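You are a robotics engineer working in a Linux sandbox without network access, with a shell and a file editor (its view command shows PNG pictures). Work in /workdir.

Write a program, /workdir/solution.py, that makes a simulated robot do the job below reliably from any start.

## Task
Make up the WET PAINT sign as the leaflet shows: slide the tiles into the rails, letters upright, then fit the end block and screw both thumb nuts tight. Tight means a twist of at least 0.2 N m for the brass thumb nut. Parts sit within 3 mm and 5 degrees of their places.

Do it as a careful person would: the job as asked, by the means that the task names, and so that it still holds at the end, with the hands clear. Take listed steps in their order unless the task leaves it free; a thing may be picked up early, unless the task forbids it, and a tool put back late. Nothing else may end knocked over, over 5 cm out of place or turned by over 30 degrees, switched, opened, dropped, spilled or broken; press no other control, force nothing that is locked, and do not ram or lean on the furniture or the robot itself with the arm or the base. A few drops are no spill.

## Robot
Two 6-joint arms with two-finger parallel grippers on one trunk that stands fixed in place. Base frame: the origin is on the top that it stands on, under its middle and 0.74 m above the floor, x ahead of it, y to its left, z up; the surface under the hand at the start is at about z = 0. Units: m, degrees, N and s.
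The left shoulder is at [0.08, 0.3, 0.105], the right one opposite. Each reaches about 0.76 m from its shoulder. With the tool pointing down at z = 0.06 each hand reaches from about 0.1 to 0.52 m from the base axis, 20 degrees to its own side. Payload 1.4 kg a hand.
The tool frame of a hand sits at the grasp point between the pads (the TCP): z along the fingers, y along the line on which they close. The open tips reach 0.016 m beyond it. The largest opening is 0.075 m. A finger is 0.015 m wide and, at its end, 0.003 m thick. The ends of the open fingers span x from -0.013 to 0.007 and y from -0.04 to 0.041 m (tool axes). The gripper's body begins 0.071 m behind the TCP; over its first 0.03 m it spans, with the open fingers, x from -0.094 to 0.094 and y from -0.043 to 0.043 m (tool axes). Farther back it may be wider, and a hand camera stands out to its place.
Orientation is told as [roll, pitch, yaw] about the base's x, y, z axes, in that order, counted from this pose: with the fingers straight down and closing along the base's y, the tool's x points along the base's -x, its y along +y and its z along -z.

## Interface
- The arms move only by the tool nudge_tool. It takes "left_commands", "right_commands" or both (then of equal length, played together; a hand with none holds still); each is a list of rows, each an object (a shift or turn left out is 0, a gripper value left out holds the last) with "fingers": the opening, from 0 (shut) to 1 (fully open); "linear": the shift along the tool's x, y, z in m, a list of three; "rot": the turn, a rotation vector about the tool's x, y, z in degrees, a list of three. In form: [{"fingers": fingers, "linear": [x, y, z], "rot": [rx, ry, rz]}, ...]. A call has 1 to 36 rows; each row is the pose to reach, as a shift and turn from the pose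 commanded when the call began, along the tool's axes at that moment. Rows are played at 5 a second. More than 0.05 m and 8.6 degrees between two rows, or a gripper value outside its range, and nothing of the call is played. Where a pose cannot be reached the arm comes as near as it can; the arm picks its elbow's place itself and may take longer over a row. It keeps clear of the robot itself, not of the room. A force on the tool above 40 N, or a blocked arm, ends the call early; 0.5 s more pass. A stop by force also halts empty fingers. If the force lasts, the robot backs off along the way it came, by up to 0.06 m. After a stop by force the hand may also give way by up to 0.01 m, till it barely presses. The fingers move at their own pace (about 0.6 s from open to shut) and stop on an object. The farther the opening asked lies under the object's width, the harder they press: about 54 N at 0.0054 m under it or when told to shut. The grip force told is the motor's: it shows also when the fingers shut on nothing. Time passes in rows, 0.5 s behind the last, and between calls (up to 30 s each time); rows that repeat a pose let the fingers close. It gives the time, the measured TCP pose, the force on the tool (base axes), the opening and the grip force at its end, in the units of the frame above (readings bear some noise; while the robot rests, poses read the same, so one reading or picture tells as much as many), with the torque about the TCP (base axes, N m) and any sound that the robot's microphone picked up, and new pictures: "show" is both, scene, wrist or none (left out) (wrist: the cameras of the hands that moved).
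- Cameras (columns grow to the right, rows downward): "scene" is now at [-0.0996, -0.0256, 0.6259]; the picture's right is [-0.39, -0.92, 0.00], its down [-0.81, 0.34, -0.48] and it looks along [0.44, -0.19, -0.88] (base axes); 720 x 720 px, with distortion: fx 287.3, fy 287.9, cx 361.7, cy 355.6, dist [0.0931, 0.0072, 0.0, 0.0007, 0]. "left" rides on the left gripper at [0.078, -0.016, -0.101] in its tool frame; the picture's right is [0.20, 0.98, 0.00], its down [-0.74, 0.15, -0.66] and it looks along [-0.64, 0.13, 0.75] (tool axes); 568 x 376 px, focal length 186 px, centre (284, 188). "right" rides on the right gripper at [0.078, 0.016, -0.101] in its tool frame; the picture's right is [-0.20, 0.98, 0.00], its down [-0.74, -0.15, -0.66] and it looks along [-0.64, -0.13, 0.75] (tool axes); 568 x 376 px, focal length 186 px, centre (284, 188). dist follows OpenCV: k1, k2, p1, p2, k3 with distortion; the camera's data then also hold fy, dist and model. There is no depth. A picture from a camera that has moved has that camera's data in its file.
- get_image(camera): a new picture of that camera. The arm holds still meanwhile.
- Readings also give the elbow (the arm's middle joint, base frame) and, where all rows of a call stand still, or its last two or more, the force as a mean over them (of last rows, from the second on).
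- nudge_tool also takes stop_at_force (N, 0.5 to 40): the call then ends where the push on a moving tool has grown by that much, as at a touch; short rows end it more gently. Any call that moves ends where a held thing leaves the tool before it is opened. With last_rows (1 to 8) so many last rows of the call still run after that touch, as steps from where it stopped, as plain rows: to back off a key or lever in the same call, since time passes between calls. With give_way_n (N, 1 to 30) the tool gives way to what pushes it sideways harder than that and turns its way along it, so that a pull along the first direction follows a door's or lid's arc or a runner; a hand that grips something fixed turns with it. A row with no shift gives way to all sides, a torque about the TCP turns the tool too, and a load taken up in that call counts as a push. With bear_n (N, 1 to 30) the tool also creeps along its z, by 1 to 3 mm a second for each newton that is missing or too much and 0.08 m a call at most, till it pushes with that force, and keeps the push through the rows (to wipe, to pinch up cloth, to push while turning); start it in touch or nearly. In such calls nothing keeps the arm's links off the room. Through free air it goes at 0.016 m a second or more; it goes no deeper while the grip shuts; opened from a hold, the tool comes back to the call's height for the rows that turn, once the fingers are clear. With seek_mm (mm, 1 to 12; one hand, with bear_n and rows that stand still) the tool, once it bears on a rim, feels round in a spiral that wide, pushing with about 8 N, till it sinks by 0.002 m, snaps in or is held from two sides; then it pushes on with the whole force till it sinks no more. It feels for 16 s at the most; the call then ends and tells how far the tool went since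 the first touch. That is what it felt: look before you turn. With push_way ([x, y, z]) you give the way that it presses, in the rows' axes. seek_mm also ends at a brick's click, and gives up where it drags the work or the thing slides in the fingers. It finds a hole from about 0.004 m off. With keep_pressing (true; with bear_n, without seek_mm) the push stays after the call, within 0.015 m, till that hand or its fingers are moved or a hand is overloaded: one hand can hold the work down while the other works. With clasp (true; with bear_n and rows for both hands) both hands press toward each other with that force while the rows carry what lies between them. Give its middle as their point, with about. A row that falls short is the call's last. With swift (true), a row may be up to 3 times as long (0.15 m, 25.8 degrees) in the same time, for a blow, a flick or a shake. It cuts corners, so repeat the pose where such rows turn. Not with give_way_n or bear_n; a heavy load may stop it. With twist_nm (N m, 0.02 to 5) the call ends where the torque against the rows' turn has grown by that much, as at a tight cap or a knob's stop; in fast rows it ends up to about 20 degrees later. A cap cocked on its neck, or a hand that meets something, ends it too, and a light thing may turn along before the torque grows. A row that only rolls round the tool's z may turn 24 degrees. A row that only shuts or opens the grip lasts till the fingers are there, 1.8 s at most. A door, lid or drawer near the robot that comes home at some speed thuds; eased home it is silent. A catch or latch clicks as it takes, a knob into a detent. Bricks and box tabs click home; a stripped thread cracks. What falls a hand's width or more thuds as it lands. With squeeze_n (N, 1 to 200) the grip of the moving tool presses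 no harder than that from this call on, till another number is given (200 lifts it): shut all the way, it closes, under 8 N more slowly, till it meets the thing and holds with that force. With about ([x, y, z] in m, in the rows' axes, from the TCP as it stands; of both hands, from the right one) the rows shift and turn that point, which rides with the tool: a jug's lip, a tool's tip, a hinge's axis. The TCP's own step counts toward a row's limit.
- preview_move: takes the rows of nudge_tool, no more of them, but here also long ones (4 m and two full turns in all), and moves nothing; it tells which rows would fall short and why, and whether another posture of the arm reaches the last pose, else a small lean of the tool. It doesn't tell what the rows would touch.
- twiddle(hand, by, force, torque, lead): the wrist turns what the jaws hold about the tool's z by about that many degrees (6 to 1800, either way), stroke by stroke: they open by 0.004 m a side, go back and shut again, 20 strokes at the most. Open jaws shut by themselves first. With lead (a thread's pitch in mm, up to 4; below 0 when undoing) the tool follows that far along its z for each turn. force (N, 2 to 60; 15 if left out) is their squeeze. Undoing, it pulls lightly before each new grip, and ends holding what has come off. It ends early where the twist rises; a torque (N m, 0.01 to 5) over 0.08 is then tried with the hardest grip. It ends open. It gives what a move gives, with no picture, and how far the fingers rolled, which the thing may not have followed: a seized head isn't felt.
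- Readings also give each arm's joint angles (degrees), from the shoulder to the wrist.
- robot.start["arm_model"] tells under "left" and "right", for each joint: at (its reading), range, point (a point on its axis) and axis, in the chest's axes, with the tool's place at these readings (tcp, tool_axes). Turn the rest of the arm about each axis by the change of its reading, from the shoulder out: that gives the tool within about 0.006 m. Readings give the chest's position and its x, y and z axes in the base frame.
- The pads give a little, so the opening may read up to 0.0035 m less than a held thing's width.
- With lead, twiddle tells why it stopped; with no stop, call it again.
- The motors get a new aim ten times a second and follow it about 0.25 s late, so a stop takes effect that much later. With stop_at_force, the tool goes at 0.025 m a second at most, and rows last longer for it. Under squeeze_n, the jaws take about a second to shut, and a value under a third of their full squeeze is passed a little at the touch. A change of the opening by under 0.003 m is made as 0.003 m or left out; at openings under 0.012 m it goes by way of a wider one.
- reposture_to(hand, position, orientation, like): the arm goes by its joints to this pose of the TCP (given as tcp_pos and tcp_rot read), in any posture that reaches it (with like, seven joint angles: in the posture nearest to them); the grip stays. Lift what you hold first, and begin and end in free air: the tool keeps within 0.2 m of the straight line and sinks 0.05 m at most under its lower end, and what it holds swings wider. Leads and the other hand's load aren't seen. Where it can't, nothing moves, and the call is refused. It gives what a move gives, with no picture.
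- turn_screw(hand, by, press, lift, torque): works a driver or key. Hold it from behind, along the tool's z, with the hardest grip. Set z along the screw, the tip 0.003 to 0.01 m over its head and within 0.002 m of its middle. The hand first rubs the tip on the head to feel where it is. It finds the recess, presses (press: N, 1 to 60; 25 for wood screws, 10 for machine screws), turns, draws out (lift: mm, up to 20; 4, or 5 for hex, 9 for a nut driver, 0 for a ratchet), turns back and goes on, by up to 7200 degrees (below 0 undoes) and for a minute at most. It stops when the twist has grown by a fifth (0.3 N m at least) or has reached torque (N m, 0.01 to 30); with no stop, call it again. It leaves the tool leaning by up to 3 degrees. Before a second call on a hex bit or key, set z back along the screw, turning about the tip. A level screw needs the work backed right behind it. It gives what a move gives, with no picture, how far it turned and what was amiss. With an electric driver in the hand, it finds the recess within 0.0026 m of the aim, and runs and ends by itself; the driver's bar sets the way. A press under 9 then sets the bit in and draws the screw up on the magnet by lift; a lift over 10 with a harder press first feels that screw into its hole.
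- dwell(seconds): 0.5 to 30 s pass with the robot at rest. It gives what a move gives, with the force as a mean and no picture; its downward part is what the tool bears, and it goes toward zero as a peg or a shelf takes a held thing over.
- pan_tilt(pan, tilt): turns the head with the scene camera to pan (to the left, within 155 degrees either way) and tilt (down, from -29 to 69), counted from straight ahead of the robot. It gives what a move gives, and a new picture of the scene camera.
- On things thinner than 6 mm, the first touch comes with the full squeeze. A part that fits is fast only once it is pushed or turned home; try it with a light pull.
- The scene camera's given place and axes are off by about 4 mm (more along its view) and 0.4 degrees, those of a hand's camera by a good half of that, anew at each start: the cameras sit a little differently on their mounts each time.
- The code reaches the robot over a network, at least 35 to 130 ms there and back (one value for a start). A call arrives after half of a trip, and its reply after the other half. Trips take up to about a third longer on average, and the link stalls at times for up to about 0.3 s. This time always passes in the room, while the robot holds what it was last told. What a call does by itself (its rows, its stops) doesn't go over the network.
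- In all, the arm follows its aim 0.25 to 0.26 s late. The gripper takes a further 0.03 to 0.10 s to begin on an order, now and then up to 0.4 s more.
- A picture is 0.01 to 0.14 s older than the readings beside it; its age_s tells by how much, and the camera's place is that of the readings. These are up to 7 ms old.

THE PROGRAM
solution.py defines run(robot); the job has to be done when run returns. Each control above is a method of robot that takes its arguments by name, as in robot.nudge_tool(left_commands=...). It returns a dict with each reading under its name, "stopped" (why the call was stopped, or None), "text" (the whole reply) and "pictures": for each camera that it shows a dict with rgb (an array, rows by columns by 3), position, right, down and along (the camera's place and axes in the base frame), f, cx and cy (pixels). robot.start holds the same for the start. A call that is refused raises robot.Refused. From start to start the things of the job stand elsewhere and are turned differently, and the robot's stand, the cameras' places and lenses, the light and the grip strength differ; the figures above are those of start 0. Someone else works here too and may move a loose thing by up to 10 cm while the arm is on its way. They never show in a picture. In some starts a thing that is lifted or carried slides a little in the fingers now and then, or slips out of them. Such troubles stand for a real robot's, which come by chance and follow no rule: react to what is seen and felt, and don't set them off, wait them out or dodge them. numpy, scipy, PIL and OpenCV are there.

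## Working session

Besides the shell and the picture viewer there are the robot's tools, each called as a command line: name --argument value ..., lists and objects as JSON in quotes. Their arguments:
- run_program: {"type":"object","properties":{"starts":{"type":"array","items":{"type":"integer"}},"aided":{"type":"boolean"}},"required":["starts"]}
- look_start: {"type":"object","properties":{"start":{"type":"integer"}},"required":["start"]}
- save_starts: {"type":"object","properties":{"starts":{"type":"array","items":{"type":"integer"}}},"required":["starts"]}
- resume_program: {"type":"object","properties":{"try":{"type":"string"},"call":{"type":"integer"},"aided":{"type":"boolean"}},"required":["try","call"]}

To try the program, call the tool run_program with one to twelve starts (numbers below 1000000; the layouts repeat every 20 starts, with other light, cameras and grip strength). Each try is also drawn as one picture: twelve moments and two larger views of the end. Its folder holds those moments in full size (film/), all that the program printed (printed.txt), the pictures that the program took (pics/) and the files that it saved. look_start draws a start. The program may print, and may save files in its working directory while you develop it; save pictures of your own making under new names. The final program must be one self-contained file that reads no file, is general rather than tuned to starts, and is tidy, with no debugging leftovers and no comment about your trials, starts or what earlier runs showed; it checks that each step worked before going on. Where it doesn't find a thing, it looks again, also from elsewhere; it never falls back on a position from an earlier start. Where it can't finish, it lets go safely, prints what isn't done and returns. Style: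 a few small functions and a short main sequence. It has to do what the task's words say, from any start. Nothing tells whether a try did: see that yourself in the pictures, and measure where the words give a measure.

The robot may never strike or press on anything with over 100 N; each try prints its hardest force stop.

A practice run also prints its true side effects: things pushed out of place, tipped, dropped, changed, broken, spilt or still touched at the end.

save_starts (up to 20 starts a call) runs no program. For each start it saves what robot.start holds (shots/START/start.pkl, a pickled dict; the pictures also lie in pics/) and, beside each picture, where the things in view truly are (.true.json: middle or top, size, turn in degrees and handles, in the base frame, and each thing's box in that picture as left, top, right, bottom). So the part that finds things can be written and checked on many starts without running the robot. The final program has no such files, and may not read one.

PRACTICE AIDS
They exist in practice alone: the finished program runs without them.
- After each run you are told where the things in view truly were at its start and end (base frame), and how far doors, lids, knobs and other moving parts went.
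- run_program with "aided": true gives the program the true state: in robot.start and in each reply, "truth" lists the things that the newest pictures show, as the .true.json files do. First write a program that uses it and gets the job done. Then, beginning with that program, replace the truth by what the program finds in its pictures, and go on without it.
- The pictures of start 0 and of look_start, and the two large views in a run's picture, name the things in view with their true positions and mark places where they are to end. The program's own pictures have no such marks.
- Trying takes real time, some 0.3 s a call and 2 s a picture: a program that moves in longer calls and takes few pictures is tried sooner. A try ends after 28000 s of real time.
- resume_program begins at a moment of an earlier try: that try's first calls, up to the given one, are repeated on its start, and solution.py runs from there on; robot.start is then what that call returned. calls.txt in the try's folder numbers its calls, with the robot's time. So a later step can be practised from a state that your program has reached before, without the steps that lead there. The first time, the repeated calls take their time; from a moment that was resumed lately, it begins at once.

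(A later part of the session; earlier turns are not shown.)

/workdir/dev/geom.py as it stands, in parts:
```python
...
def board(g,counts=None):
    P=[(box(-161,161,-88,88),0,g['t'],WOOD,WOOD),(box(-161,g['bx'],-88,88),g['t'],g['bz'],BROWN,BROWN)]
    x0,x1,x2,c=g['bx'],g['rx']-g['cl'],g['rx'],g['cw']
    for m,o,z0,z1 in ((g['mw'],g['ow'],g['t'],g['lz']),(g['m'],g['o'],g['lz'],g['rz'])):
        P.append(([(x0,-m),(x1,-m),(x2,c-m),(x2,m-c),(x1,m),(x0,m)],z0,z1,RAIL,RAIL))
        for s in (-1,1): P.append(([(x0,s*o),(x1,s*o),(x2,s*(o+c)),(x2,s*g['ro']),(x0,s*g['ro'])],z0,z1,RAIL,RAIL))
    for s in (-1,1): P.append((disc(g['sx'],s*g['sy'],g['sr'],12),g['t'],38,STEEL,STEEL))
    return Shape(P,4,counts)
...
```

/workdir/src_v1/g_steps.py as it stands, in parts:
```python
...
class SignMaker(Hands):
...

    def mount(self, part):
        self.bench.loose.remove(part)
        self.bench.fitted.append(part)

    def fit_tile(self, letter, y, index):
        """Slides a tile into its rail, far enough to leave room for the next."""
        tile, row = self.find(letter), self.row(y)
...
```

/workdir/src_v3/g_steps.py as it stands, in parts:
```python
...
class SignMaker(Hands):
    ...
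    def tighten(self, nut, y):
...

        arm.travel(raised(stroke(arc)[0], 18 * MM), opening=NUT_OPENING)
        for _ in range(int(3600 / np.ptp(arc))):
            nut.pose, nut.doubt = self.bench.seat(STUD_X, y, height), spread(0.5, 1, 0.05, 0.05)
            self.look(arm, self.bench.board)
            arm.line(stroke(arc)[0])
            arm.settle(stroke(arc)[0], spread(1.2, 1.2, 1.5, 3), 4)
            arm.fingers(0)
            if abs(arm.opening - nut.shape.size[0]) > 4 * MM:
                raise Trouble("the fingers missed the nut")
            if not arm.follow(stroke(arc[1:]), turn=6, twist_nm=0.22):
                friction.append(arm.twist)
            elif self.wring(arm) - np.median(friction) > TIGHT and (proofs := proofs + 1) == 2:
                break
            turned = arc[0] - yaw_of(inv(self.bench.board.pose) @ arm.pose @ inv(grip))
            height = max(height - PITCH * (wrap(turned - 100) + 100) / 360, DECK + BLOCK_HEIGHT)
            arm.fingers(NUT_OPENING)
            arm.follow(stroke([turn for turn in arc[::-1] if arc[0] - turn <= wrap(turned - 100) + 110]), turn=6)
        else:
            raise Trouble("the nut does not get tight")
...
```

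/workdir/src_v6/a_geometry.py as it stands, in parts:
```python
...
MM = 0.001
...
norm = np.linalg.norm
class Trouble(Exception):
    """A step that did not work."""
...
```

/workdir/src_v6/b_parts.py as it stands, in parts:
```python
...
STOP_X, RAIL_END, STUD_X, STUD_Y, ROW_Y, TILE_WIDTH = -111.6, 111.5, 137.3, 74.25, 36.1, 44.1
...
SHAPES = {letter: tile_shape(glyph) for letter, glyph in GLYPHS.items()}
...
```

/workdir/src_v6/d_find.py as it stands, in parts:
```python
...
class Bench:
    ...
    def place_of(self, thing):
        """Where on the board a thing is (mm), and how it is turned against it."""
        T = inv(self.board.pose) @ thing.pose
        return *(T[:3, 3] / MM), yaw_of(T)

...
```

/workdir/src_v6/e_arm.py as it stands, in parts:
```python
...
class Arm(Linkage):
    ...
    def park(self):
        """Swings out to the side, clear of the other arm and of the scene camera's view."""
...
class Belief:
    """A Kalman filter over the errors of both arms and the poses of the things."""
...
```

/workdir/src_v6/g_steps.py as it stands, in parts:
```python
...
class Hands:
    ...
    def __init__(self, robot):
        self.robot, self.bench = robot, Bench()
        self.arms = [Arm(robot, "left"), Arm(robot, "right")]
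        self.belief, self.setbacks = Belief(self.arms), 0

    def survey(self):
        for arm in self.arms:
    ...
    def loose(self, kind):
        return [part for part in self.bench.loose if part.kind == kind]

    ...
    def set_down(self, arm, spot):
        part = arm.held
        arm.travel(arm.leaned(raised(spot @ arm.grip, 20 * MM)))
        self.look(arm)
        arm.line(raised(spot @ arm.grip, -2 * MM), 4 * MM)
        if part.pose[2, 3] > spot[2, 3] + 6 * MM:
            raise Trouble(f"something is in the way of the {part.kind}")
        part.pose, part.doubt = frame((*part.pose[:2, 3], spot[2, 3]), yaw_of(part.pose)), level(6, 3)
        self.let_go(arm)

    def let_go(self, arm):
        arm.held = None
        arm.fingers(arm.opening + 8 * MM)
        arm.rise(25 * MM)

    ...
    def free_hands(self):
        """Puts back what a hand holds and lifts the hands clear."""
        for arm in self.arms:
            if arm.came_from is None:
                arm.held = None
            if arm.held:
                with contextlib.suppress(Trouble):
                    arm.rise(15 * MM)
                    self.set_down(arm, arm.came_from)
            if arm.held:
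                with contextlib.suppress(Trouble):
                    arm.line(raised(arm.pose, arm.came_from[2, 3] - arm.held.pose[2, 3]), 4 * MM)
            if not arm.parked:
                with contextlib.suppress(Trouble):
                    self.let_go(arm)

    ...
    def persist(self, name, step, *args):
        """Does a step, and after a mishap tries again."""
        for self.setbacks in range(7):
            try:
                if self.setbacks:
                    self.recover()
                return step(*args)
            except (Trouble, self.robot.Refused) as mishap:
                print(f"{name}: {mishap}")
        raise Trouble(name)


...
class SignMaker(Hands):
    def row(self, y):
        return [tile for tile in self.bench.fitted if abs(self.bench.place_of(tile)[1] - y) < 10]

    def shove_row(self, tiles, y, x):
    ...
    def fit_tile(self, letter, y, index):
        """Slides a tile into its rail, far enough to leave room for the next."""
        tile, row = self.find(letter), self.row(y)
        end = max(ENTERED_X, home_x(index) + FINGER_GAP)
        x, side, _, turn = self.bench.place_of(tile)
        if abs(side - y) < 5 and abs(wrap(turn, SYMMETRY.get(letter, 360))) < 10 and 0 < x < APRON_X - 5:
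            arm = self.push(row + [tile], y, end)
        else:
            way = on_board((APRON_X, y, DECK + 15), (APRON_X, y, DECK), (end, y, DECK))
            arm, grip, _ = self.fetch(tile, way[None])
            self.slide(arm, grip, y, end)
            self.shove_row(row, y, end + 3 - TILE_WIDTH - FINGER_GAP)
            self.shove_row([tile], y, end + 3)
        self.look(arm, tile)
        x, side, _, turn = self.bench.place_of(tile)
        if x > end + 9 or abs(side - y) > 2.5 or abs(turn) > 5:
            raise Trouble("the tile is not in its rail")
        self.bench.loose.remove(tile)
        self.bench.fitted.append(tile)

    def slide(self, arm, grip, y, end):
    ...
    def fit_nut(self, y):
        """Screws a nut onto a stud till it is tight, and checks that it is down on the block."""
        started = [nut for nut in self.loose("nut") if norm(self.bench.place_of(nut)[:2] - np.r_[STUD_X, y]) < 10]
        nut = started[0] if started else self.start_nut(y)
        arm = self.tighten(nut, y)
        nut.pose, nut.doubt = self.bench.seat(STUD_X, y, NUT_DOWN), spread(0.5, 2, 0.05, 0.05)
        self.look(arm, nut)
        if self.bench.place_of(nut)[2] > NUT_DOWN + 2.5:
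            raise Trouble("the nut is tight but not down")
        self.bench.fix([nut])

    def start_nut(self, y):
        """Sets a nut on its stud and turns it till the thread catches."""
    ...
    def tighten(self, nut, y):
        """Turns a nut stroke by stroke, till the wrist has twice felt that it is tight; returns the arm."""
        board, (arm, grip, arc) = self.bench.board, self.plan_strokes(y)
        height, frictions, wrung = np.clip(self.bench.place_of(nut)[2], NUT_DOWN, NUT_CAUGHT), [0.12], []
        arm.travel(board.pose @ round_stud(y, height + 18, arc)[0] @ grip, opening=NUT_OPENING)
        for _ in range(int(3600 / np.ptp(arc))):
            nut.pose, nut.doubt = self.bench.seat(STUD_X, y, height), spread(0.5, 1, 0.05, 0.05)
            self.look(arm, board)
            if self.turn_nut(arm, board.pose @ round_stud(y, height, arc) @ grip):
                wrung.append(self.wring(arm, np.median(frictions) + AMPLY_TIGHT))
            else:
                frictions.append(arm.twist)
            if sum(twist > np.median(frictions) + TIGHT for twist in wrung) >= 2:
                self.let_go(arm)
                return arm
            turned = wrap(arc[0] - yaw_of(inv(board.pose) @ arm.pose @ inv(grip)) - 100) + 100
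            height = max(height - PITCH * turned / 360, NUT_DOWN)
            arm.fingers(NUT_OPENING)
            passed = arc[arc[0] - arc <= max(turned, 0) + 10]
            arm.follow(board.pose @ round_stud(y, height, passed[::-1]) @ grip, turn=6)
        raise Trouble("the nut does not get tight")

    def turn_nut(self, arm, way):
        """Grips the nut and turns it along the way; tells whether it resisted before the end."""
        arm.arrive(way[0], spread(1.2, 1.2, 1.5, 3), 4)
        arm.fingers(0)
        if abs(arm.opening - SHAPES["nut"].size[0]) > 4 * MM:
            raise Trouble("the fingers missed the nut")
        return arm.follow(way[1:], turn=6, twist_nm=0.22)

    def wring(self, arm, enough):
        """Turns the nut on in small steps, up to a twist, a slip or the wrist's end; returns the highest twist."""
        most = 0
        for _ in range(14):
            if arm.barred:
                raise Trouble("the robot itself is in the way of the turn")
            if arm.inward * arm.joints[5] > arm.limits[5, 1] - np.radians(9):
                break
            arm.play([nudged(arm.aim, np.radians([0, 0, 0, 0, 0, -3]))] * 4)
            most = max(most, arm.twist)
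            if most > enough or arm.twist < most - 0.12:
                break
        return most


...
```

```bash
cd /workdir && cat src/d_find.py && cat src/f_plan.py && grep -h "wring" runs/03[5-9]*/out.txt | wc -l; for d in runs/03[5-9]*/; do echo -n "$d "; grep -E "wring|strokes" $d/out.txt | sed -e 's/  wring //' -e 's/ strokes/|/' | tr '\n' ' '; echo; done
```

```text
# ---------------------------------------------------------------- finding things

def plan_of(shape, cell, margin):
    """How a shape looks from above, as features."""
    half = np.round((shape.size[:2] / 2 + margin) / cell).astype(int)
    fine = np.zeros((*(4 * (2 * half[::-1] + 1)), 3), np.float32)
    fine[:] = (COLOURS[TABLE] + COLOURS[TRAY]) / 2
    for outline, _, _, top, _ in sorted(shape.prisms, key=lambda prism: prism[2]):
        corners = (np.array(outline) * MM / cell + half) * 4 + 1.5
        cv2.fillPoly(fine, [corners.round().astype(np.int32)], COLOURS[top].tolist())
    coarse = cv2.resize(fine, None, fx=0.25, fy=0.25, interpolation=cv2.INTER_AREA)
    return features(cv2.GaussianBlur(coarse, (0, 0), 0.6))


def best_match(view, kind, centre, radius, shape=None):
    """Score and pose where a thing of this kind fits best about a centre; brass glints, so its light counts less."""
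    shape, weights = shape or SHAPES[kind], np.float32([0.4 if kind == "nut" else 1, 1, 1])
    cell, height = max(2 * MM, shape.size.max() / 70), {"block": 6, "nut": 9, "board": 17}.get(kind, 12) * MM
    plan = plan_of(shape, cell, 0 if kind in GLYPHS else 7 * MM)
    steps, half = int(radius / cell), np.array(plan.shape[1::-1]) // 2
    grid = np.dstack(np.meshgrid(*[np.arange(-steps - h, steps + h + 1) * cell for h in half], [height]))
    grain = np.random.default_rng(0).normal(0, 0.02, grid.shape).astype(np.float32)
    found = []
    for yaw in np.arange(0, SYMMETRY.get(kind, 360), 5) - 180:
        chart = sample(view.feat, view.project(apply(frame(centre, yaw), grid))) + grain
        _, score, _, at = cv2.minMaxLoc(cv2.matchTemplate(chart * weights, plan * weights, cv2.TM_CCOEFF_NORMED))
        found.append((score, frame(centre, yaw) @ frame((*(np.array(at) - steps) * cell, 0))))
    return max(found, key=lambda match: match[0])


def like(old, pose, kind):
    """The pose, or its look-alike for a symmetric part that is turned most like the old one."""
    turn = yaw_of(old) - yaw_of(pose)
    return pose @ frame(yaw=turn - wrap(turn, SYMMETRY.get(kind, 360)))


def patches(view, material, smallest, longest, hidden=()):
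    """Patches of a material's colour within the arms' range, off the hidden things: middle, size (mm), turn."""
    grid = np.dstack(np.meshgrid(np.arange(-50, 600, 2), np.arange(-800, 750, 2), [13])) * MM
    px = view.project(grid)
    chart, shown = sample(view.feat, px), view.inside(px)
    grey = shown & (norm(chart[..., 1:], axis=-1) < 0.2)
    light, redder, yellower = np.moveaxis(chart - (np.median(chart[grey], axis=0) if grey.any() else 0), -1, 0)
    mask = shown & {RED: redder - yellower > 0.3,
                    FACE: (light > 0.1) & (abs(redder) < 0.1) & (abs(yellower) < 0.12),
                    BRASS: (yellower > 0.45) & (redder < 0.3),
                    BROWN: (redder > 0.13) & (abs(yellower - 0.2) < 0.22) & (light < -0.08),
                    TRAY: (yellower > 0.14) & (redder < 0.28) & (light > -0.15)}[material]
    for thing in hidden:
        mask &= (abs(apply(inv(thing.pose), grid)) > thing.shape.size / 2 + 10 * MM)[..., :2].any(-1)
    count, labels, stats, _ = cv2.connectedComponentsWithStats(mask.astype(np.uint8))
    boxes = [cv2.minAreaRect((grid[labels == k][:, :2] / MM).astype(np.float32))
             for k in range(1, count) if stats[k, cv2.CC_STAT_AREA] * 4 > smallest]
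    return [(np.r_[middle, 0] * MM, size, turn) for middle, size, turn in boxes if max(size) < longest]


def trays_in(view, board, earlier):
    """The trays, each where it suits the picture better: at its patch of colour, or where it was before."""
    trays = earlier + [Thing("tray", frame(middle, turn + 90 * (size[0] > size[1])))
                       for middle, size, turn in patches(view, TRAY, 15000, 320, [board]) if min(size) > 190]
    for tray in trays:
        tray.doubt = level(5, 3)
        fit(view, [tray], [tray], independent(EXACT, tray.doubt), (4, 3))
    trays.sort(key=lambda tray: -view.support([tray], [tray]))
    return [tray for k, tray in enumerate(trays) if all(apart(tray, better) > 0.2 for better in trays[:k])]


def tiles_in(view):
    """The tiles that show, each red patch given the letter that suits it best among those of the sign."""
    letters = ROWS[0][0] + ROWS[1][0]
    tried = [{letter: best_match(view, letter, middle, 8 * MM) for letter in GLYPHS}
             for middle, _, _ in patches(view, RED, 140, 64)]
    scores = np.array([[spot[letter][0] for letter in letters] for spot in tried]).reshape(-1, len(letters))
    return [Thing(letters[k], tried[i][letters[k]][1]) for i, k in zip(*linear_sum_assignment(scores, maximize=True))
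            if scores[i, k] > max(0.6, scores[i].max() - 0.06)]


def parts_in(view, board):
    """The tiles, block and nuts that show, as if they lay on the table; a tile face down is a "back"."""
    parts, screwed_block = tiles_in(view), Thing("block", board.pose @ frame((-STUD_X * MM, 0, 0)))
    for kind, count, least, found in (("nut", 2, 0.66, patches(view, BRASS, 120, 70, [screwed_block])),
                                      ("back", 1, 0.52, patches(view, FACE, 1300, 80, parts)),
                                      ("block", 1, 0.55, patches(view, BROWN, 4000, 230, [board]))):
        tried = sorted((best_match(view, kind, middle, 22 * MM) for middle, _, _ in found), key=lambda m: -m[0])
        parts += [Thing(kind, pose) for score, pose in tried[:count] if score > least]
    return parts


class Bench:
    """What is known to be on the table.

    Parts go from loose to fitted (on the board, still movable) to fixed (one body with the board).
    """

    def __init__(self):
        self.board, self.trays, self.loose, self.fitted, self.fixed = Thing("board"), [], [], [], []

    @property
    def things(self):
        return [self.board] + self.fitted + self.trays + self.loose

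    def seat(self, x, y, z):
        """The pose of a part at this place on the board (mm)."""
        return self.board.pose @ frame(np.array([x, y, z]) * MM)

    def place_of(self, thing):
        """Where on the board a thing is (mm), and how it is turned against it."""
        T = inv(self.board.pose) @ thing.pose
        return *(T[:3, 3] / MM), yaw_of(T)

    def fix(self, parts):
        self.board.shape = joined(self.board, parts)
        self.fixed += [(part.kind, inv(self.board.pose) @ part.pose) for part in parts]
        self.loose = [part for part in self.loose if part not in parts]
        self.fitted = [part for part in self.fitted if part not in parts]

    def survey(self, view):
        """Finds everything anew in a picture of the whole table; parts that it does not show stay as they were."""
        score, pose = best_match(view, "board", (0.3, 0, 0), 0.4, joined(self.board, self.fitted))
        if score < 0.5:
            raise Trouble("the board is not to be seen")
        shift = pose @ inv(self.board.pose)
        for thing in [self.board] + self.fitted:
            thing.pose, thing.doubt = shift @ thing.pose, level(5, 3)
        earlier = [part for part in self.loose if part.pose[2, 3] < 30 * MM and part.kind != "back"]
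        self.loose, self.trays = [], trays_in(view, self.board, self.trays)
        self.add_seen(view)
        flat = [thing for thing in self.things if thing.doubt[2] < MM]
        fit(view, flat, self.things, independent(EXACT, *[thing.doubt for thing in flat]), (3, 2, 2))
        for old in earlier:
            old.doubt = np.maximum(old.doubt, level(5, 3))
            for part in self.loose:
                if part.kind == old.kind and apart(part, old) < 30 * MM:
                    part.pose = like(old.pose, part.pose, part.kind)
        self.add(earlier)

    def add_seen(self, view):
        parts = parts_in(view, self.board)
        for part in parts:
            self.lay(part, view.pose[:3, 3])
        self.add(parts)

    def add(self, parts):
        """Adds those of the parts that are not known yet."""
        known = self.loose + self.fitted + [Thing(kind, self.board.pose @ place) for kind, place in self.fixed]
        kinds = [thing.kind for thing in known]
        for part in parts:
            gaps = {thing: apart(thing, part) for thing in known if thing.kind == part.kind}
            if min(gaps.values(), default=np.inf) < 1.3 * part.shape.size[0]:
                known.remove(min(gaps, key=gaps.get))
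            elif kinds.count(part.kind) < STOCK.count(part.kind):
                self.loose.append(part)
                kinds.append(part.kind)

    def lay(self, part, eye):
        """Moves a part along the line of sight, from the table onto what lies under it."""
        sky = part.pose[:3, 3] + (0, 0, 1)
        bodies = [(thing.pose, thing.shape.solids) for thing in [self.board] + self.trays]
        heights = 1 - np.minimum(cast(sky, apply(part.pose, part.foot(0.8, 13)), bodies)[1], 1)
        part.pose = frame((eye - part.pose[:3, 3]) * np.median(heights) / eye[2]) @ part.pose
        if heights.max() > 6 * MM:
            part.doubt = spread(6, 5, 8, 4)


# ---------------------------------------------------------------- choosing hand, grip and way

LEANS = (0, 8, -8, 16, -16, 24, -24, 32, -32)
RELAY_COST, ROBOT_FRONT = 8, 0.115
PLAY = np.array([16, 8, 50]) * MM


def grips_of(turns, above):
    """Tool poses in a part's frame, the finger tips this far (mm) above its foot, and the cost of their lean."""
    choices = list(itertools.product(turns, LEANS))
    grips = [frame((0, 0, above * MM), turn, lean) @ frame((0, 0, FINGER_TIP)) @ DOWN for turn, lean in choices]
    return np.array(grips), np.array([(lean / 10) ** 2 for _, lean in choices])


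def chance(shape, setbacks):
    """Extra costs that make a repeated attempt differ from the one before."""
    return np.random.default_rng(setbacks).random(shape) * 2 * setbacks


def across(grip):
    """Whether a grip closes along the part's x."""
    return abs(grip[..., 0, 1]) > 0.7


def crowding(part, grip, opening, things):
    """The cost of bringing the fingers close to other things, as they come down open and shut on the part."""
    shut, wide_open = part.shape.size[0 if across(grip) else 1] / 2 / MM + 3, opening / 2 / MM
    points = [(x, side * y, z) for z, x0, x1, thick in FINGER_CUTS for x in np.linspace(x0, x1, 3)
              for y in np.linspace(shut, wide_open + thick + 2, 4) for side in (-1, 1)]
    gap = clearance(apply(part.pose @ grip, np.array(points) * MM), [t for t in things if t is not part]).min()
    return max(5 - gap / MM, 0) ** 2 / 2


def strains(arms, sites, grips):
    """The worst strain along each site's poses, by arm, site and grip."""
    return np.array([arm.strain(sites[:, :, None] @ grips).max(1) for arm in arms])


def free_spots(part, things):
    """Places on the bare table between the arms with room for the part and the fingers: from above, then down."""
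    spots = np.array([frame((x, y, 0), yaw) for x in np.arange(0.14, 0.43, 0.02) for y in np.arange(-0.24, 0.25, 0.02)
                      for yaw in range(0, 360, 30)])
    outline = apply(spots, part.foot(1.1, 3) + (0, 0, 2 * MM))
    clear = clearance(outline, [t for t in things if t is not part]).min(1) > 20 * MM
    spots = spots[clear & (outline[..., 0].min(1) > ROBOT_FRONT)]
    return np.stack([raised(spots, 20 * MM), spots], 1)


def easiest(arms, costs, sites, grips, width, source=None, openings=None, margin=6 * MM):
    """The cheapest arm, site and grip that keep clear of the robot itself; the other arm is parked for it.

    The fingers are width apart at the sites. Choices that turn out to be barred there become infinite in costs.
    """
    known, doubts = {}, np.zeros_like(costs)

    def can(arm, poses, opening):
        key = arm.hand, poses.tobytes(), opening
        if key not in known:
            known[key] = arm.can(poses, opening, margin)
        return known[key]

    while np.isfinite(costs.min()) and len(known) < 400:
        a, site, grip = np.unravel_index((costs + doubts).argmin(), costs.shape)
        arms[1 - a].park()
        if source is not None and not can(arms[a], source @ grips[grip], openings[grip]):
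            costs[a, :, grip] = np.inf
        elif not can(arms[a], sites[site] @ grips[grip], width):
            costs[a, site, (grips == grips[grip]).all((1, 2))] = np.inf
            doubts[a, site] += 0.3
        else:
            return arms[a], site, grip
        doubts[a] += 0.3
    raise Trouble("no hand reaches the place")


def plan_move(arms, things, part, places, setbacks):
    """Arm, grip and opening that take a part to one of the places, or to a spot from which a hand can.

    Also returns the index of that place or the pose of that spot. After setbacks the choice varies.
    """
    turns = {"nut": range(0, 360, 30), "block": (90, 270)}.get(part.kind, range(0, 360, 90))
    grips, leans = grips_of(turns, 5.5 if part.kind in ("nut", "block") else 4.5)
    width, fitting = part.shape.size[0], across(grips) | (part.kind == "nut")
    source = np.array([raised(part.pose, 15 * MM), part.pose])
    take = strains(arms, source[None], grips) + leans + np.where(fitting, 0, 5)
    sites, put = places, strains(arms, places, grips) + np.where(fitting, leans, np.inf)
    if setbacks or (take + put).min() > 2:
        finisher, place, last = easiest(arms, put, places, grips, width)
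        spots, k = free_spots(part, things), arms.index(finisher)
        there = strains(arms, spots, grips)
        onward = there[k, :, last, None] + put[k, place, last] + leans[last] + RELAY_COST
        sites, put = [*places, *spots], np.concatenate([put, there + leans + onward], 1)
    openings = np.minimum(np.where(fitting, *part.shape.size[:2])[:, None] + PLAY, FULL_OPENING).ravel()
    grips, costs = grips.repeat(len(PLAY), 0), (take + put).repeat(len(PLAY), 2)
    costs += [crowding(part, *choice, things) + k % len(PLAY) for k, choice in enumerate(zip(grips, openings))]
    costs += chance((2, 1, len(grips)), setbacks) + chance((len(sites), 1), setbacks) / 3
    arm, site, grip = easiest(arms, costs, sites, grips, width, source, openings, (6 - setbacks) * MM)
    return arm, grips[grip], openings[grip], (site if site < len(places) else sites[site][1])
120
runs/035_start120/ 
runs/035_start124/ | left lean 0 [315. 117.] 0.44/0.08 0.37/0.08 
runs/035_start127/ | right lean 8 [315. 117.] 0.40/0.06 0.44/0.06 
runs/035_start131/ | right lean 0 [210.  12.] 0.27/0.08 0.44/0.08 0.32/0.08 0.36/0.08 | right lean 8 [225.  27.] 0.30/0.10 0.41/0.10 0.39/0.10 
runs/035_start136/ 
runs/035_start137/ 
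runs/035_start138/ | right lean 0 [315. 117.] 0.25/0.06 0.25/0.06 0.38/0.06 0.43/0.06 
runs/035_start143/ | right lean 0 [300. 102.] 0.44/0.10 0.50/0.10 
runs/035_start148/ | left lean 8 [195.  -3.] 0.43/0.07 0.42/0.07 | right lean 8 [   0. -198.] 0.33/0.09 0.44/0.09 
runs/035_start149/ 
runs/036_start140/ | right lean 0 [  90. -108.] 0.44/0.07 0.50/0.07 | right lean 0 [  75. -123.] 0.48/0.09 0.47/0.09 
runs/036_start144/ | left lean 0 [330. 132.] 0.46/0.08 0.55/0.08 | left lean 24 [300. 180.] 0.41/0.05 0.51/0.05 
runs/036_start156/ | left lean 0 [  75. -123.] 0.42/0.08 0.38/0.08 | left lean 0 [  45. -153.] 0.37/0.08 0.27/0.08 0.31/0.08 0.28/0.08 0.34/0.08 
runs/036_start157/ | right lean 8 [345. 147.] 0.33/0.07 0.47/0.07 | left lean 8 [225.  27.] 0.42/0.08 0.46/0.08 
runs/036_start163/ | right lean 0 [300. 102.] 0.46/0.09 0.44/0.09 | left lean 8 [180. -18.] 0.43/0.08 0.47/0.08 
runs/037_start141/ | right lean 0 [  30. -168.] 0.29/0.09 0.45/0.09 0.41/0.09 | right lean 0 [  30. -168.] 0.48/0.08 0.43/0.08 
runs/037_start142/ | right lean 0 [195.  -3.] 0.38/0.08 0.42/0.08 | right lean 8 [240.  42.] 
runs/037_start147/ | right lean 8 [315. 117.] 0.43/0.08 0.45/0.08 | left lean 8 [195.  75.] 0.45/0.08 0.47/0.08 | left lean 16 [135. -25.] 0.54/0.12 0.49/0.12 
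runs/037_start151/ | right lean 0 [210.  12.] 0.45/0.09 0.41/0.09 | right lean 8 [225.  27.] 0.44/0.10 0.47/0.10 
runs/037_start152/ | right lean 0 [195.  -3.] 0.35/0.07 0.42/0.07 | right lean 0 [195.  -3.] 0.45/0.07 0.43/0.07 
runs/037_start158/ | right lean 0 [315. 117.] 0.26/0.09 0.37/0.09 0.46/0.09 | right lean 8 [345. 147.] 0.41/0.07 0.25/0.07 0.33/0.07 
runs/037_start168/ | left lean 8 [195.  -3.] 0.44/0.10 0.47/0.10 | right lean 8 [   0. -198.] 0.45/0.09 0.50/0.09 
runs/037_start169/ | left lean 0 [  75. -123.] 0.41/0.07 0.41/0.07 | left lean 0 [  75. -123.] 0.43/0.08 0.47/0.08 
runs/038_start142/ | right lean 0 [210.  12.] | right lean 8 [225.  27.] | right lean 0 [210.  12.] | right lean 8 [240.  42.] | right lean 8 [225.  27.] | right lean 0 [210.  12.] | right lean 0 [210.  12.] 
runs/039_start146/ | right lean 0 [195.  -3.] 0.51/0.09 0.45/0.09 | right lean 0 [180. -18.] 0.41/0.07 0.49/0.07 
runs/039_start153/ | right lean 0 [195.  -3.] 0.31/0.07 0.49/0.07 0.28/0.07 0.27/0.07 0.26/0.07 0.26/0.07 0.27/0.07 0.24/0.07 
runs/039_start154/ | right lean 0 [180. -18.] 0.42/0.07 0.46/0.07 | right lean 0 [180. -18.] 0.57/0.07 0.44/0.07 
runs/039_start160/ | right lean 0 [  90. -108.] 0.43/0.08 0.43/0.08 | right lean 0 [  75. -123.] 0.42/0.06 0.39/0.06 
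runs/039_start162/ | right lean 0 [195.  -3.] 0.50/0.09 0.24/0.09 0.28/0.09 0.30/0.09 0.51/0.09 | right lean 0 [210.  12.] 0.50/0.09 0.49/0.09 
runs/039_start182/ | right lean 0 [195.  -3.] 0.29/0.08 0.44/0.08 0.44/0.08 | right lean 0 [210.  12.] 0.44/0.08 0.42/0.08 
runs/039_start183/ | right lean 0 [300. 102.] 0.40/0.10 0.33/0.10 0.47/0.10 | left lean 8 [180. -18.] 0.45/0.07 0.44/0.07 
runs/039_start202/ | right lean 0 [195.  -3.] 0.46/0.08 0.45/0.08 | right lean 0 [210.  12.] 0.43/0.09 0.44/0.09 
```

```bash
cd /workdir && python3 - <<'E'
p='src/g_steps.py'; s=open(p).read()
def rep(a,b,n=1):
    global s
    assert s.count(a)==n,(a,s.count(a)); s=s.replace(a,b)
rep('''        """Turns the nut on in small steps, up to a twist, a slip or the wrist's end; returns the highest twist."""
''','''        """Turns on in small steps till the twist is enough or the wrist at its end; returns the highest twist.

        The pads hold less on the nut's corners than on its flats, so the steps span more than one flat.
        """
''')
rep("            if most > enough or arm.twist < most - 0.12:\n","            if most > enough:\n")
rep('''        started = [nut for nut in self.loose("nut") if norm(self.bench.place_of(nut)[:2] - np.r_[STUD_X, y]) < 10]
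        nut = started[0] if started else self.start_nut(y)
''','''        nut = self.fitted_at(y)[0] if self.fitted_at(y) else self.start_nut(y)
''')
rep('''    def row(self, y):
        return [tile for tile in self.bench.fitted if abs(self.bench.place_of(tile)[1] - y) < 10]
''','''    def fitted_at(self, y):
        """The movable parts in the rail or on the stud at y."""
        return [part for part in self.bench.fitted if abs(self.bench.place_of(part)[1] - y) < 10]
''')
rep("self.row(y)","self.fitted_at(y)",2)
rep('''        self.bench.loose.remove(tile)
        self.bench.fitted.append(tile)
''','''        self.bench.mount(tile)
''')
rep('''                self.let_go(arm)
                return nut
''','''                self.bench.mount(nut)
                self.let_go(arm)
                return nut
''')
rep("self.turn_nut(arm, board.pose","self.turn_nut(arm, nut, board.pose")
rep("def turn_nut(self, arm, way):","def turn_nut(self, arm, nut, way):")
rep('''        if abs(arm.opening - SHAPES["nut"].size[0]) > 4 * MM:
            raise Trouble("the fingers missed the nut")
''','''        if abs(arm.opening - nut.shape.size[0]) > 4 * MM:
            self.bench.fitted.remove(nut)
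            raise Trouble("the nut is not on its stud")
''')
rep('''        self.belief, self.setbacks = Belief(self.arms), 0
''','''        self.belief, self.setbacks = Belief(self.arms), 0
        self.mishaps = Trouble, robot.Refused, ValueError
''')
rep("except (Trouble, self.robot.Refused) as mishap","except self.mishaps as mishap")
rep("                with contextlib.suppress(Trouble):","                with contextlib.suppress(*self.mishaps):",3)
rep("        with contextlib.suppress(Trouble):\n            arm.park()","        with contextlib.suppress(*maker.mishaps):\n            arm.park()")
open(p,'w').write(s)
p='src/d_find.py'; s=open(p).read()
rep('''    def fix(self, parts):
''','''    def mount(self, part):
        self.loose.remove(part)
        self.fitted.append(part)

    def fix(self, parts):
''')
open(p,'w').write(s)
E
cat src/z_t.py; cat mk.sh; cat src/b_parts.py; cat src/a_geometry.py
```

```text
def _run(robot):
    m=SignMaker(robot); assume(m,2,True,(STUD_Y,))
    for a in m.arms: a.rise(20*MM)
    m.persist('cal',m.calibrate)
    try: m.persist('nut',m.fit_nut,-STUD_Y)
    except Trouble: print('not done')
    m.free_hands()
    for a in m.arms: a.park()
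#!/bin/bash
cd /workdir; ./build.sh a_geometry.py b_parts.py c_vision.py d_find.py e_arm.py f_plan.py g_steps.py "$@"; python3 -m py_compile solution.py && wc -l solution.py
# ---------------------------------------------------------------- the parts (outlines in mm)

TABLE, WOOD, RAIL, BROWN, FACE, FLANK, RED, TRAY, BRASS, STEEL, HOLE, HAND = range(12)
COLOURS = np.array([(165, 165, 160), (195, 145, 85), (50, 52, 56), (80, 50, 35), (235, 235, 232), (165, 165, 160),
                    (185, 35, 40), (220, 190, 125), (200, 150, 40), (170, 170, 175), (30, 22, 16), (45, 45, 45)], float)
DECK, RAIL_TOP, STUD_TOP, BLOCK_HEIGHT = 13.6, 20.8, 38.0, 12.0
STOP_X, RAIL_END, STUD_X, STUD_Y, ROW_Y, TILE_WIDTH = -111.6, 111.5, 137.3, 74.25, 36.1, 44.1
ROWS = (("*WET*", ROW_Y), ("PAINT", -ROW_Y))
STOCK = list(ROWS[0][0] + ROWS[1][0]) + ["block", "nut", "nut", "back"]
# Sections through a finger in the tool's frame: z, the two ends of x, the thickness.
FINGER_CUTS = ((-35, -39.6, 9.4, 12.7), (-20.8, -32.3, 9.4, 7.6), (-2.8, -20.4, 7.1, 4.9),
               (9.2, -11.2, 7.7, 2.5), (16.7, -3.4, 7.7, 0.3))
SYMMETRY = {"back": 180, "*": 180, "I": 180, "N": 180, "block": 180, "nut": 1}


def box(x0, x1, y0, y1):
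    return [(x0, y0), (x1, y0), (x1, y1), (x0, y1)]


def disc(x, y, radius, corners=12):
    angles = np.arange(corners) * 2 * np.pi / corners
    return np.c_[x + radius * np.cos(angles), y + radius * np.sin(angles)]


def stroke(bottom_left, bottom_right, top_left, top_right):
    return [(bottom_left, -18.3), (bottom_right, -18.3), (top_right, 18.3), (top_left, 18.3)]


def stem(left, right):
    return stroke(left, right, left, right)


def with_mirror(*outlines):
    return list(outlines) + [[(-x, y) for x, y in outline] for outline in outlines]


GLYPHS = {
    "*": [[(0, 13.5), (-10.6, 0), (0, -13.5), (10.6, 0)]],
    "W": with_mirror(stroke(7.2, 11.5, 13.4, 18.7), stroke(5.2, 10, -1.2, 2.8)),
    "E": [stem(-15, -7.5), box(-15, 13.8, 12.8, 18.3), box(-15, 12.2, -2.8, 2.8), box(-15, 14.9, -18.3, -12.8)],
    "T": [stem(-3.6, 3.6), box(-15.3, 15.3, 12.8, 18.3)],
    "P": [stem(-15.1, -7.8), [(-8, 18.3), (5, 18.3), (10.5, 16.2), (14, 12.5), (4, 12.8), (-8, 12.8)],
          [(4, 12.8), (14, 12.5), (15.2, 6.5), (7.9, 8.5)], [(7.9, 4.5), (7.9, 8.5), (15.2, 6.5), (13.6, 0), (4, 0.5)],
          [(-8, -5.3), (4, -5.3), (10, -3.5), (13.6, 0), (4, 0.5), (-8, 0.5)]],
    "A": with_mirror(stroke(9.2, 15.2, -1.2, 3.6)) + [box(-8, 8, -8.5, -3.4)],
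    "I": [stem(-3.6, 3.6)],
    "N": with_mirror(stem(8.9, 15.4)) + [stroke(7.5, 15.4, -15.4, -7.5)],
}


def hull_planes(points):
    planes = ConvexHull(points).equations
    return planes[np.unique(planes.round(5), axis=0, return_index=True)[1]]


class Shape:
    """Convex prisms (outline, bottom, top, material of the top, of the sides) and points along their edges.

    A prism that tapers has two outlines.
    """

    def __init__(self, prisms, step=3.0):
        self.prisms, self.solids, points, tangents = prisms, [], [], []
        for outline, z0, z1, top, side in prisms:
            rings = np.broadcast_to(outline, (2, *np.shape(outline)[-2:]))
            low, high = (np.c_[ring, np.full(len(ring), z)] * MM for ring, z in zip(rings, (z0, z1)))
            self.solids.append((hull_planes(np.vstack([low, high])), top, side))
            edges = list(zip(high, np.roll(high, 1, 0)))
            edges += list(zip(low, np.roll(low, 1, 0))) if z1 - z0 > 0.5 else []
            edges += list(zip(low, high)) if z1 - z0 > 3 else []
            for a, b in edges:
                count = max(1, int(norm(b - a) / MM / step))
                points += [a + (b - a) * (k + 0.5) / count for k in range(count)]
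                tangents += [(b - a) / norm(b - a)] * count
        self.points, self.tangents = np.array(points), np.array(tangents)
        self.size = np.r_[2 * abs(self.points[:, :2]).max(0), self.points[:, 2].max()]


def board_shape():
    prisms = [(box(-161, 161, -88.2, 88.2), 0, DECK, WOOD, WOOD),
              (box(-161, STOP_X, -88.2, 88.2), DECK, 24.8, BROWN, BROWN)]
    x0, x1, x2, lead = STOP_X, RAIL_END - 9.2, RAIL_END, 3.2
    for mid, out, z0, z1 in ((6.4, 65.5, DECK, 18.1), (10.5, 61.8, 18.1, RAIL_TOP)):
        rails = [[(x0, -mid), (x1, -mid), (x2, lead - mid), (x2, mid - lead), (x1, mid), (x0, mid)]]
        outer = np.array([(x0, out), (x1, out), (x2, out + lead), (x2, 88.3), (x0, 88.3)])
        rails += [outer * (1, -1), outer]
        prisms += [(rail, z0, z1, RAIL, RAIL) for rail in rails]
    return Shape(prisms + [(disc(STUD_X, s * STUD_Y, 2.8), DECK, STUD_TOP, STEEL, STEEL) for s in (-1, 1)], 4)


def tile_shape(glyph):
    return Shape([(box(-22.1, 22.1, -29.1, 29.1), 0, 3.4, FLANK, FLANK),
                  (box(-22.1, 22.1, -24.1, 24.1), 3.4, 10.6, FACE, FLANK)]
                 + [(outline, 10.6, 12.9, RED, RED) for outline in glyph], 2.5)


def fingers_shape():
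    """The fully open fingers in the tool's frame."""
    prisms, levels = [], [cut[0] for cut in FINGER_CUTS]
    for side in (-1, 1):
        rings = [box(x0, x1, side * 37.5, side * (37.5 + thick)) for _, x0, x1, thick in FINGER_CUTS]
        prisms += [(rings[k:k + 2], *levels[k:k + 2], RAIL, RAIL) for k in range(len(levels) - 1)]
    shape = Shape(prisms, 1.5)
    lengthwise = abs(shape.tangents[:, 2]) > 0.3
    shape.points, shape.tangents = shape.points[lengthwise], shape.tangents[lengthwise]
    return shape


SHAPES = {letter: tile_shape(glyph) for letter, glyph in GLYPHS.items()}
SHAPES["board"], SHAPES["fingers"], SHAPES["blank"] = board_shape(), fingers_shape(), tile_shape([])
SHAPES["block"] = Shape([(box(-24.2, 24.2, -88, 88), 0, BLOCK_HEIGHT, BROWN, BROWN)]
                        + [(disc(0, s * STUD_Y, 3.5), BLOCK_HEIGHT, BLOCK_HEIGHT + 0.05, HOLE, HOLE) for s in (-1, 1)])
SHAPES["back"] = Shape([(box(-22.1, 22.1, -24.1, 24.1), 2.3, 9.5, FLANK, FLANK),
                        (box(-22.1, 22.1, -29.1, 29.1), 9.5, 12.9, FACE, FLANK)], 2.5)
SHAPES["shadow"] = Shape([(box(-2.1, 2.1, -88, 88), 0, 0.05, HOLE, HOLE)])
SHAPES["nut"] = Shape([(disc(0, 0, 6.5), 0, 3.8, BRASS, BRASS), (disc(0, 0, 13.15, 32), 3.8, 13.8, BRASS, BRASS),
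                       (disc(0, 0, 2.9), 13.8, 13.85, HOLE, HOLE)])
SHAPES["tray"] = Shape([(box(-115, 115, -140, 140), 0, 4, TRAY, TRAY)]
                       + [(box(s * 111, s * 115, -140, 140), 4, 13, TRAY, TRAY) for s in (-1, 1)]
                       + [(box(-115, 115, s * 136, s * 140), 4, 13, TRAY, TRAY) for s in (-1, 1)], 12)


class Thing:
    """A part, where it is believed to be, and the doubt that has arisen about that since it was last measured."""

    def __init__(self, kind, pose=np.eye(4)):
        self.kind, self.shape, self.pose = kind, SHAPES[kind], pose
        self.doubt = level(5, 3)

    def correct(self, twist):
        self.pose = nudged(self.pose, twist)

    def foot(self, share, count):
        """A grid of points over this share of its underside, in its own frame."""
        steps = np.linspace(-0.5, 0.5, count)
        return np.array(list(itertools.product(steps, steps, [0]))) * self.shape.size * share


def apart(one, other):
    return norm(one.pose[:2, 3] - other.pose[:2, 3])


def joined(base, parts):
    """The shape of a thing with the parts that lie on it."""
    prisms = list(base.shape.prisms)
    for part in parts:
        T = inv(base.pose) @ part.pose
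        x, y, z = T[:3, 3] / MM
        prisms += [(outline @ T[:2, :2].T + (x, y), z0 + z, z1 + z, top, side)
                   for outline, z0, z1, top, side in part.shape.prisms]
    return Shape(prisms, 4)


def cast(origin, targets, bodies):
    """Material met by the ray to each target, and at which share of the way; bodies are (pose, solids)."""
    depth, stuff = np.full(len(targets), np.inf), np.full(len(targets), TABLE)
    for T, solids in bodies:
        start, rays = apply(inv(T), origin), (targets - origin) @ T[:3, :3]
        for planes, top, side in solids:
            slope = rays @ planes[:, :3].T
            t = -(planes[:, :3] @ start + planes[:, 3]) / np.where(slope == 0, 1e-12, slope)
            enter = np.where(slope < 0, t, -np.inf)
            near = enter.max(1)
            hit = (near < np.where(slope >= 0, t, np.inf).min(1)) & (near > 0) & (near < depth)
            depth[hit] = near[hit]
            stuff[hit] = np.where(planes[enter[hit].argmax(1), 2] > 0.9, top, side)
    return stuff, depth


def clearance(points, things):
    """How far each point is at least from the things; below zero inside one."""
    gap = np.full(points.shape[:-1], np.inf)
    for thing in things:
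        own = apply(inv(thing.pose), points)
        for planes, _, _ in thing.shape.solids:
            gap = np.minimum(gap, (own @ planes[:, :3].T + planes[:, 3]).max(-1))
    return gap
"""Makes up the WET PAINT sign: tiles into the rails, the end block onto its studs, the thumb nuts tight.

All poses are 4 x 4 matrices in the base frame. The parts are found with the scene camera and then
measured with the hand cameras, by laying their outlines on the edges of the picture. The same
measurements tell how far each hand truly is from where its motors say.
"""
import contextlib
import itertools
import re

import cv2
import numpy as np
from scipy.linalg import block_diag
from scipy.optimize import linear_sum_assignment
from scipy.spatial import ConvexHull
from scipy.spatial.transform import Rotation

MM = 0.001
inv = np.linalg.inv
norm = np.linalg.norm


class Trouble(Exception):
    """A step that did not work."""


# ---------------------------------------------------------------- poses

def frame(pos=(0, 0, 0), yaw=0.0, pitch=0.0, roll=0.0):
    T = np.eye(4)
    T[:3, :3] = Rotation.from_euler("xyz", [roll, pitch, yaw], degrees=True).as_matrix()
    T[:3, 3] = pos
    return T


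def rotation(axes):
    return Rotation.from_matrix(np.transpose(axes)).as_matrix()


def apply(T, points):
    shift = T[:3, 3] if T.ndim == 2 else T[..., None, :3, 3]
    return np.asarray(points) @ np.swapaxes(T[..., :3, :3], -1, -2) + shift


def yaw_of(T):
    return np.degrees(np.arctan2(T[1, 0], T[0, 0]))


def tilt_of(T):
    return np.degrees(np.arccos(min(1.0, T[2, 2])))


def wrap(degrees, period=360):
    return (degrees + period / 2) % period - period / 2


def nudged(T, twist):
    """T shifted by twist[:3] and turned about its own origin by twist[3:], along the base axes."""
    out = T.copy()
    out[:3, :3] = Rotation.from_rotvec(twist[3:]).as_matrix() @ T[:3, :3]
    out[:3, 3] += twist[:3]
    return out


def twist_between(A, B):
    return np.r_[B[:3, 3] - A[:3, 3], Rotation.from_matrix(B[:3, :3] @ A[:3, :3].T).as_rotvec()]


def raised(T, height):
    return frame((0, 0, height)) @ T


def spread(shift, height, tilt, yaw):
    """Standard deviations of a twist, from millimetres and degrees."""
    return np.r_[np.array([shift, shift, height]) * MM, np.radians([tilt, tilt, yaw])]


def level(shift, yaw):
    """The same for a thing that is known to lie flat."""
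    return spread(shift, 0.1, 0.05, yaw)


def independent(*spreads):
    return np.diag(np.concatenate(spreads) ** 2)


EXACT = np.full(6, 1e-6)
```

```bash
cd /workdir && cat src/c_vision.py; cat tmp/q.sh
```

```text
# ---------------------------------------------------------------- measuring in a picture

def features(rgb):
    """Brightness and two colour ratios, so that steps between materials hardly depend on the light."""
    g = np.log(np.asarray(rgb, np.float32) + 25)
    return np.stack([0.5 * g.mean(-1), g[..., 0] - g[..., 1], g[..., 1] - g[..., 2]], -1)


def sample(image, px):
    px = px.astype(np.float32)
    return cv2.remap(image, px[..., 0], px[..., 1], cv2.INTER_LINEAR, borderMode=cv2.BORDER_REPLICATE)


class View:
    """One picture with its camera; solids are the parts of the hand in front of it, in the camera's frame."""

    def __init__(self, picture):
        self.rgb = picture["rgb"].astype(np.float32)
        self.feat = features(cv2.GaussianBlur(self.rgb, (0, 0), 0.6))
        self.pose = frame(picture["position"])
        self.pose[:3, :3] = rotation([picture["right"], picture["down"], picture["along"]])
        self.focal = np.array([picture["f"], picture.get("fy", picture["f"])])
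        self.centre = np.array([picture["cx"], picture["cy"]]) - 0.5
        self.dist = picture.get("dist", np.zeros(5))
        self.solids, self.colours = [], COLOURS.copy()

    def project(self, points):
        q = apply(inv(self.pose), points)
        xy = q[..., :2] / np.maximum(q[..., 2:], 1e-3)
        x, y, r2 = xy[..., 0], xy[..., 1], np.minimum((xy ** 2).sum(-1), 9)
        k1, k2, p1, p2, k3 = self.dist
        skew = np.stack([2 * p1 * x * y + p2 * (r2 + 2 * x * x), p1 * (r2 + 2 * y * y) + 2 * p2 * x * y], -1)
        return (xy * (1 + r2 * (k1 + r2 * (k2 + r2 * k3)))[..., None] + skew) * self.focal + self.centre

    def inside(self, px, margin=3):
        return ((px > margin) & (px < np.array(self.rgb.shape[1::-1]) - 1 - margin)).all(-1)

    def heed_glare(self, nut):
        """Takes the colour of brass from this nut's top, if that mirrors a lamp."""
        top = apply(raised(nut.pose, nut.shape.size[2]), nut.foot(0.6, 6))
        colour = np.median(sample(self.rgb, self.project(top[None]))[0], axis=0)
        if colour[:2].min() > 200:
            self.colours[BRASS] = colour

    def contour(self, thing, scenery):
        """The thing's edge points that show here: their indices, normals and the colour step across them."""
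        points = apply(thing.pose, thing.shape.points)
        index = np.flatnonzero(self.inside(self.project(points)))
        points, tangents = points[index], thing.shape.tangents[index] @ thing.pose[:3, :3].T
        rays = points - self.pose[:3, 3]
        across = np.cross(rays, tangents)
        sine = norm(across, axis=1) / norm(rays, axis=1)
        across /= np.maximum(sine, 1e-6)[:, None] * self.focal[0]
        targets = np.vstack([points + k * across for k in (-1.2, -0.05, 0.05, 1.2)])
        bodies = [(t.pose, t.shape.solids) for t in scenery] + [(self.pose, self.solids)]
        stuff, depth = (a.reshape(4, -1) for a in cast(self.pose[:3, 3], targets, bodies))
        step = features(self.colours[stuff[3]]) - features(self.colours[stuff[0]])
        good = (stuff[0] == stuff[1]) & (stuff[2] == stuff[3]) & (stuff != HAND).all(0) & (sine > 0.25)
        good &= (abs(depth[1:3].min(0) - 1) * norm(rays, axis=1) < 2 * MM) & (norm(step, axis=1) > 0.1)
        along = self.project(points[good] + 1e-5 * tangents[good]) - self.project(points[good])
        return index[good], np.c_[-along[:, 1], along[:, 0]] / norm(along, axis=1, keepdims=True), step[good]

    def edges(self, thing, scenery, reach):
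        """For each contour point the best edge within reach pixels: index, pixel, normal, strength, contrast due."""
        index, normals, step = self.contour(thing, scenery)
        if len(index) == 0:
            return index, normals, normals, np.zeros(0), np.zeros(0)
        px, rows = self.project(apply(thing.pose, thing.shape.points[index])), np.arange(len(index))
        s = np.arange(-reach - 2, reach + 2.01, 0.5)
        grid, aside = px[:, None] + s[None, :, None] * normals[:, None], 0.8 * normals[:, None, ::-1] * [1, -1]
        feat, rgb = (sum(sample(image, grid + k * aside) for k in (-1, 0, 1)) / 3 for image in (self.feat, self.rgb))
        s, change, size = s[2:-2], feat[:, 4:] - feat[:, :-4], norm(step, axis=1, keepdims=True)
        match = np.einsum("nsc,nc->ns", change, step / size)
        score = match * np.maximum(match, 0) / (norm(change, axis=2) + 1e-6) / size
        best = (np.minimum(score, 0.6 + 0.3 * score) * np.exp(-0.4 * (s / reach) ** 2))[:, 2:-2].argmax(1) + 2
        change = rgb[:, 3:-1] - rgb[:, 1:-3]
        slope = np.einsum("nsc,nc->ns", change, change[rows, best])
        peak = np.clip(best + slope[rows[:, None], best[:, None] + np.arange(-2, 3)].argmax(1) - 2, 1, len(s) - 2)
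        a, b, c = (slope[rows, peak + k] for k in (-1, 0, 1))
        offset = s[peak] + 0.5 * np.clip(0.5 * (a - c) / np.minimum(a - 2 * b + c, -1e-6), -1, 1)
        return index, px + offset[:, None] * normals, normals, score[rows, best], size[:, 0]

    def support(self, things, scenery):
        """The share of the things' outlines that lies on edges, along the worse direction; 0 if little shows."""
        marks = [np.zeros((3, 0))]
        for thing in things:
            index, target, normals, strength, contrast = self.edges(thing, scenery, 2)
            miss = ((target - self.project(apply(thing.pose, thing.shape.points[index]))) * normals).sum(1)
            marks.append([(abs(miss) < 1.2) & (strength > 0.15), abs(thing.shape.tangents[index, 0]), contrast])
        met, along_x, contrast = np.hstack(marks)
        groups = [group for group in (along_x < 0.8, along_x > 0.6) if group.sum() >= 25] + [along_x >= 0]
        weights = np.minimum(contrast, 0.7) ** 2
        return min(np.average(met[k], weights=weights[k]) for k in groups) if len(met) >= 15 else 0


def misses(view, thing, found, scale):
    """Weighted distances from a thing's outline to the edges found, and their slopes by camera and thing twist."""
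    index, target, normals, strength, _ = found
    points = apply(thing.pose, thing.shape.points[index])
    px = view.project(points)
    miss = ((target - px) * normals).sum(1)
    slope = np.stack([((view.project(points + 1e-6 * e) - px) * normals).sum(1) for e in np.eye(3)], 1) / 1e-6
    by_camera, by_thing = (np.c_[slope, np.cross(points - T[:3, 3], slope)] for T in (view.pose, thing.pose))
    weight = np.clip(strength / 0.3, 0, 1) / (1 + (miss / scale) ** 2) / max(scale, 0.7)
    return weight * miss, weight[:, None] * np.c_[-by_camera, by_thing]


def fit(view, things, scenery, prior, reaches, expected=None, ignored=()):
    """Moves the camera and the things till the outlines lie on the edges; returns the covariance of their twists.

    prior is that covariance beforehand, the camera's first, about the expected poses (else the present ones).
    """
    movers, known = [view] + things, inv(prior)
    expected = expected or [mover.pose for mover in movers]
    for reach in reaches:
        found = {thing: view.edges(thing, scenery, reach) for thing in things if thing not in ignored}
        for scale in (reach / 2, reach / 4, max(reach / 6, 0.4)):
            H, g = known.copy(), known @ np.concatenate([twist_between(m.pose, T) for m, T in zip(movers, expected)])
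            for thing in found:
                miss, J = misses(view, thing, found[thing], scale)
                rows = np.r_[:6, 6 * movers.index(thing) + np.arange(6)]
                H[np.ix_(rows, rows)] += J.T @ J
                g[rows] += J.T @ miss
            for mover, twist in zip(movers, np.linalg.solve(H, g).reshape(-1, 6)):
                mover.pose = nudged(mover.pose, twist)
    return inv(H)


def line_up(view, things, cov):
    """Tries many camera poses within the covariance, and takes the one that lays the outlines nearest to edges."""
    marks = [np.zeros((0, 9))]
    for thing in things:
        index, normals, step = view.contour(thing, things)
        wanted = normals[:, :, None] * (step / (step ** 2).sum(1, keepdims=True))[:, None]
        marks.append(np.c_[apply(thing.pose, thing.shape.points[index]), wanted.reshape(-1, 6)])
    marks = np.vstack(marks)
    marks = marks[::len(marks) // 300 + 1]
    best, random = np.zeros((1, 6)), np.random.default_rng(0)
    for blur, share, count in ((4, 1.5, 5000), (2.5, 0.4, 60), (1.8, 0.15, 40)):
        soft = cv2.GaussianBlur(view.feat, (0, 0), blur) * blur / 2.8
        slopes = np.dstack([cv2.Sobel(soft, -1, 1, 0), cv2.Sobel(soft, -1, 0, 1)])
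        twists = np.vstack(best[:, None] + share * random.multivariate_normal(np.zeros(6), cov, (len(best), count)))
        turns = Rotation.from_rotvec(twists[:, 3:]).as_matrix() @ view.pose[:3, :3]
        q = (marks[:, :3] - view.pose[:3, 3] - twists[:, None, :3]) @ turns
        px = q[..., :2] / q[..., 2:] * view.focal + view.centre
        at = np.clip(px.round().astype(int), 0, np.array(view.rgb.shape[1::-1]) - 1)
        match = np.clip(np.einsum("rnc,nc->rn", slopes[at[..., 1], at[..., 0]], marks[:, 3:]), -0.2, 0.6)
        best = twists[np.argsort(-(match * view.inside(px)).sum(1))[:40]]
    view.pose = nudged(view.pose, best[0])


#!/bin/bash
# very short log
for r in "$@"; do /workdir/tmp/s.sh $r | grep -v '^ L' | grep -v "^ plan .* calls [0-9]\{1,2\}$" | grep -v '^ S[0-9]* \|^ cal \|^== \|^ plan block\|effort\|^The sign' | python3 -c "
import sys,re,numpy as np
for l in sys.stdin:
    l=l.rstrip()
    if 'settle left' in l:
        v=np.array(re.search(r'\[(.*)\]',l).group(1).split(),float)
        if abs(v[:3]).max()<2.2 and abs(v[3:]).max()<2: continue
    if l.startswith((' strokes','  wring')): print(l.strip().replace('strokes','|'),end=' '); continue
    print(l[:150])
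"; done
```

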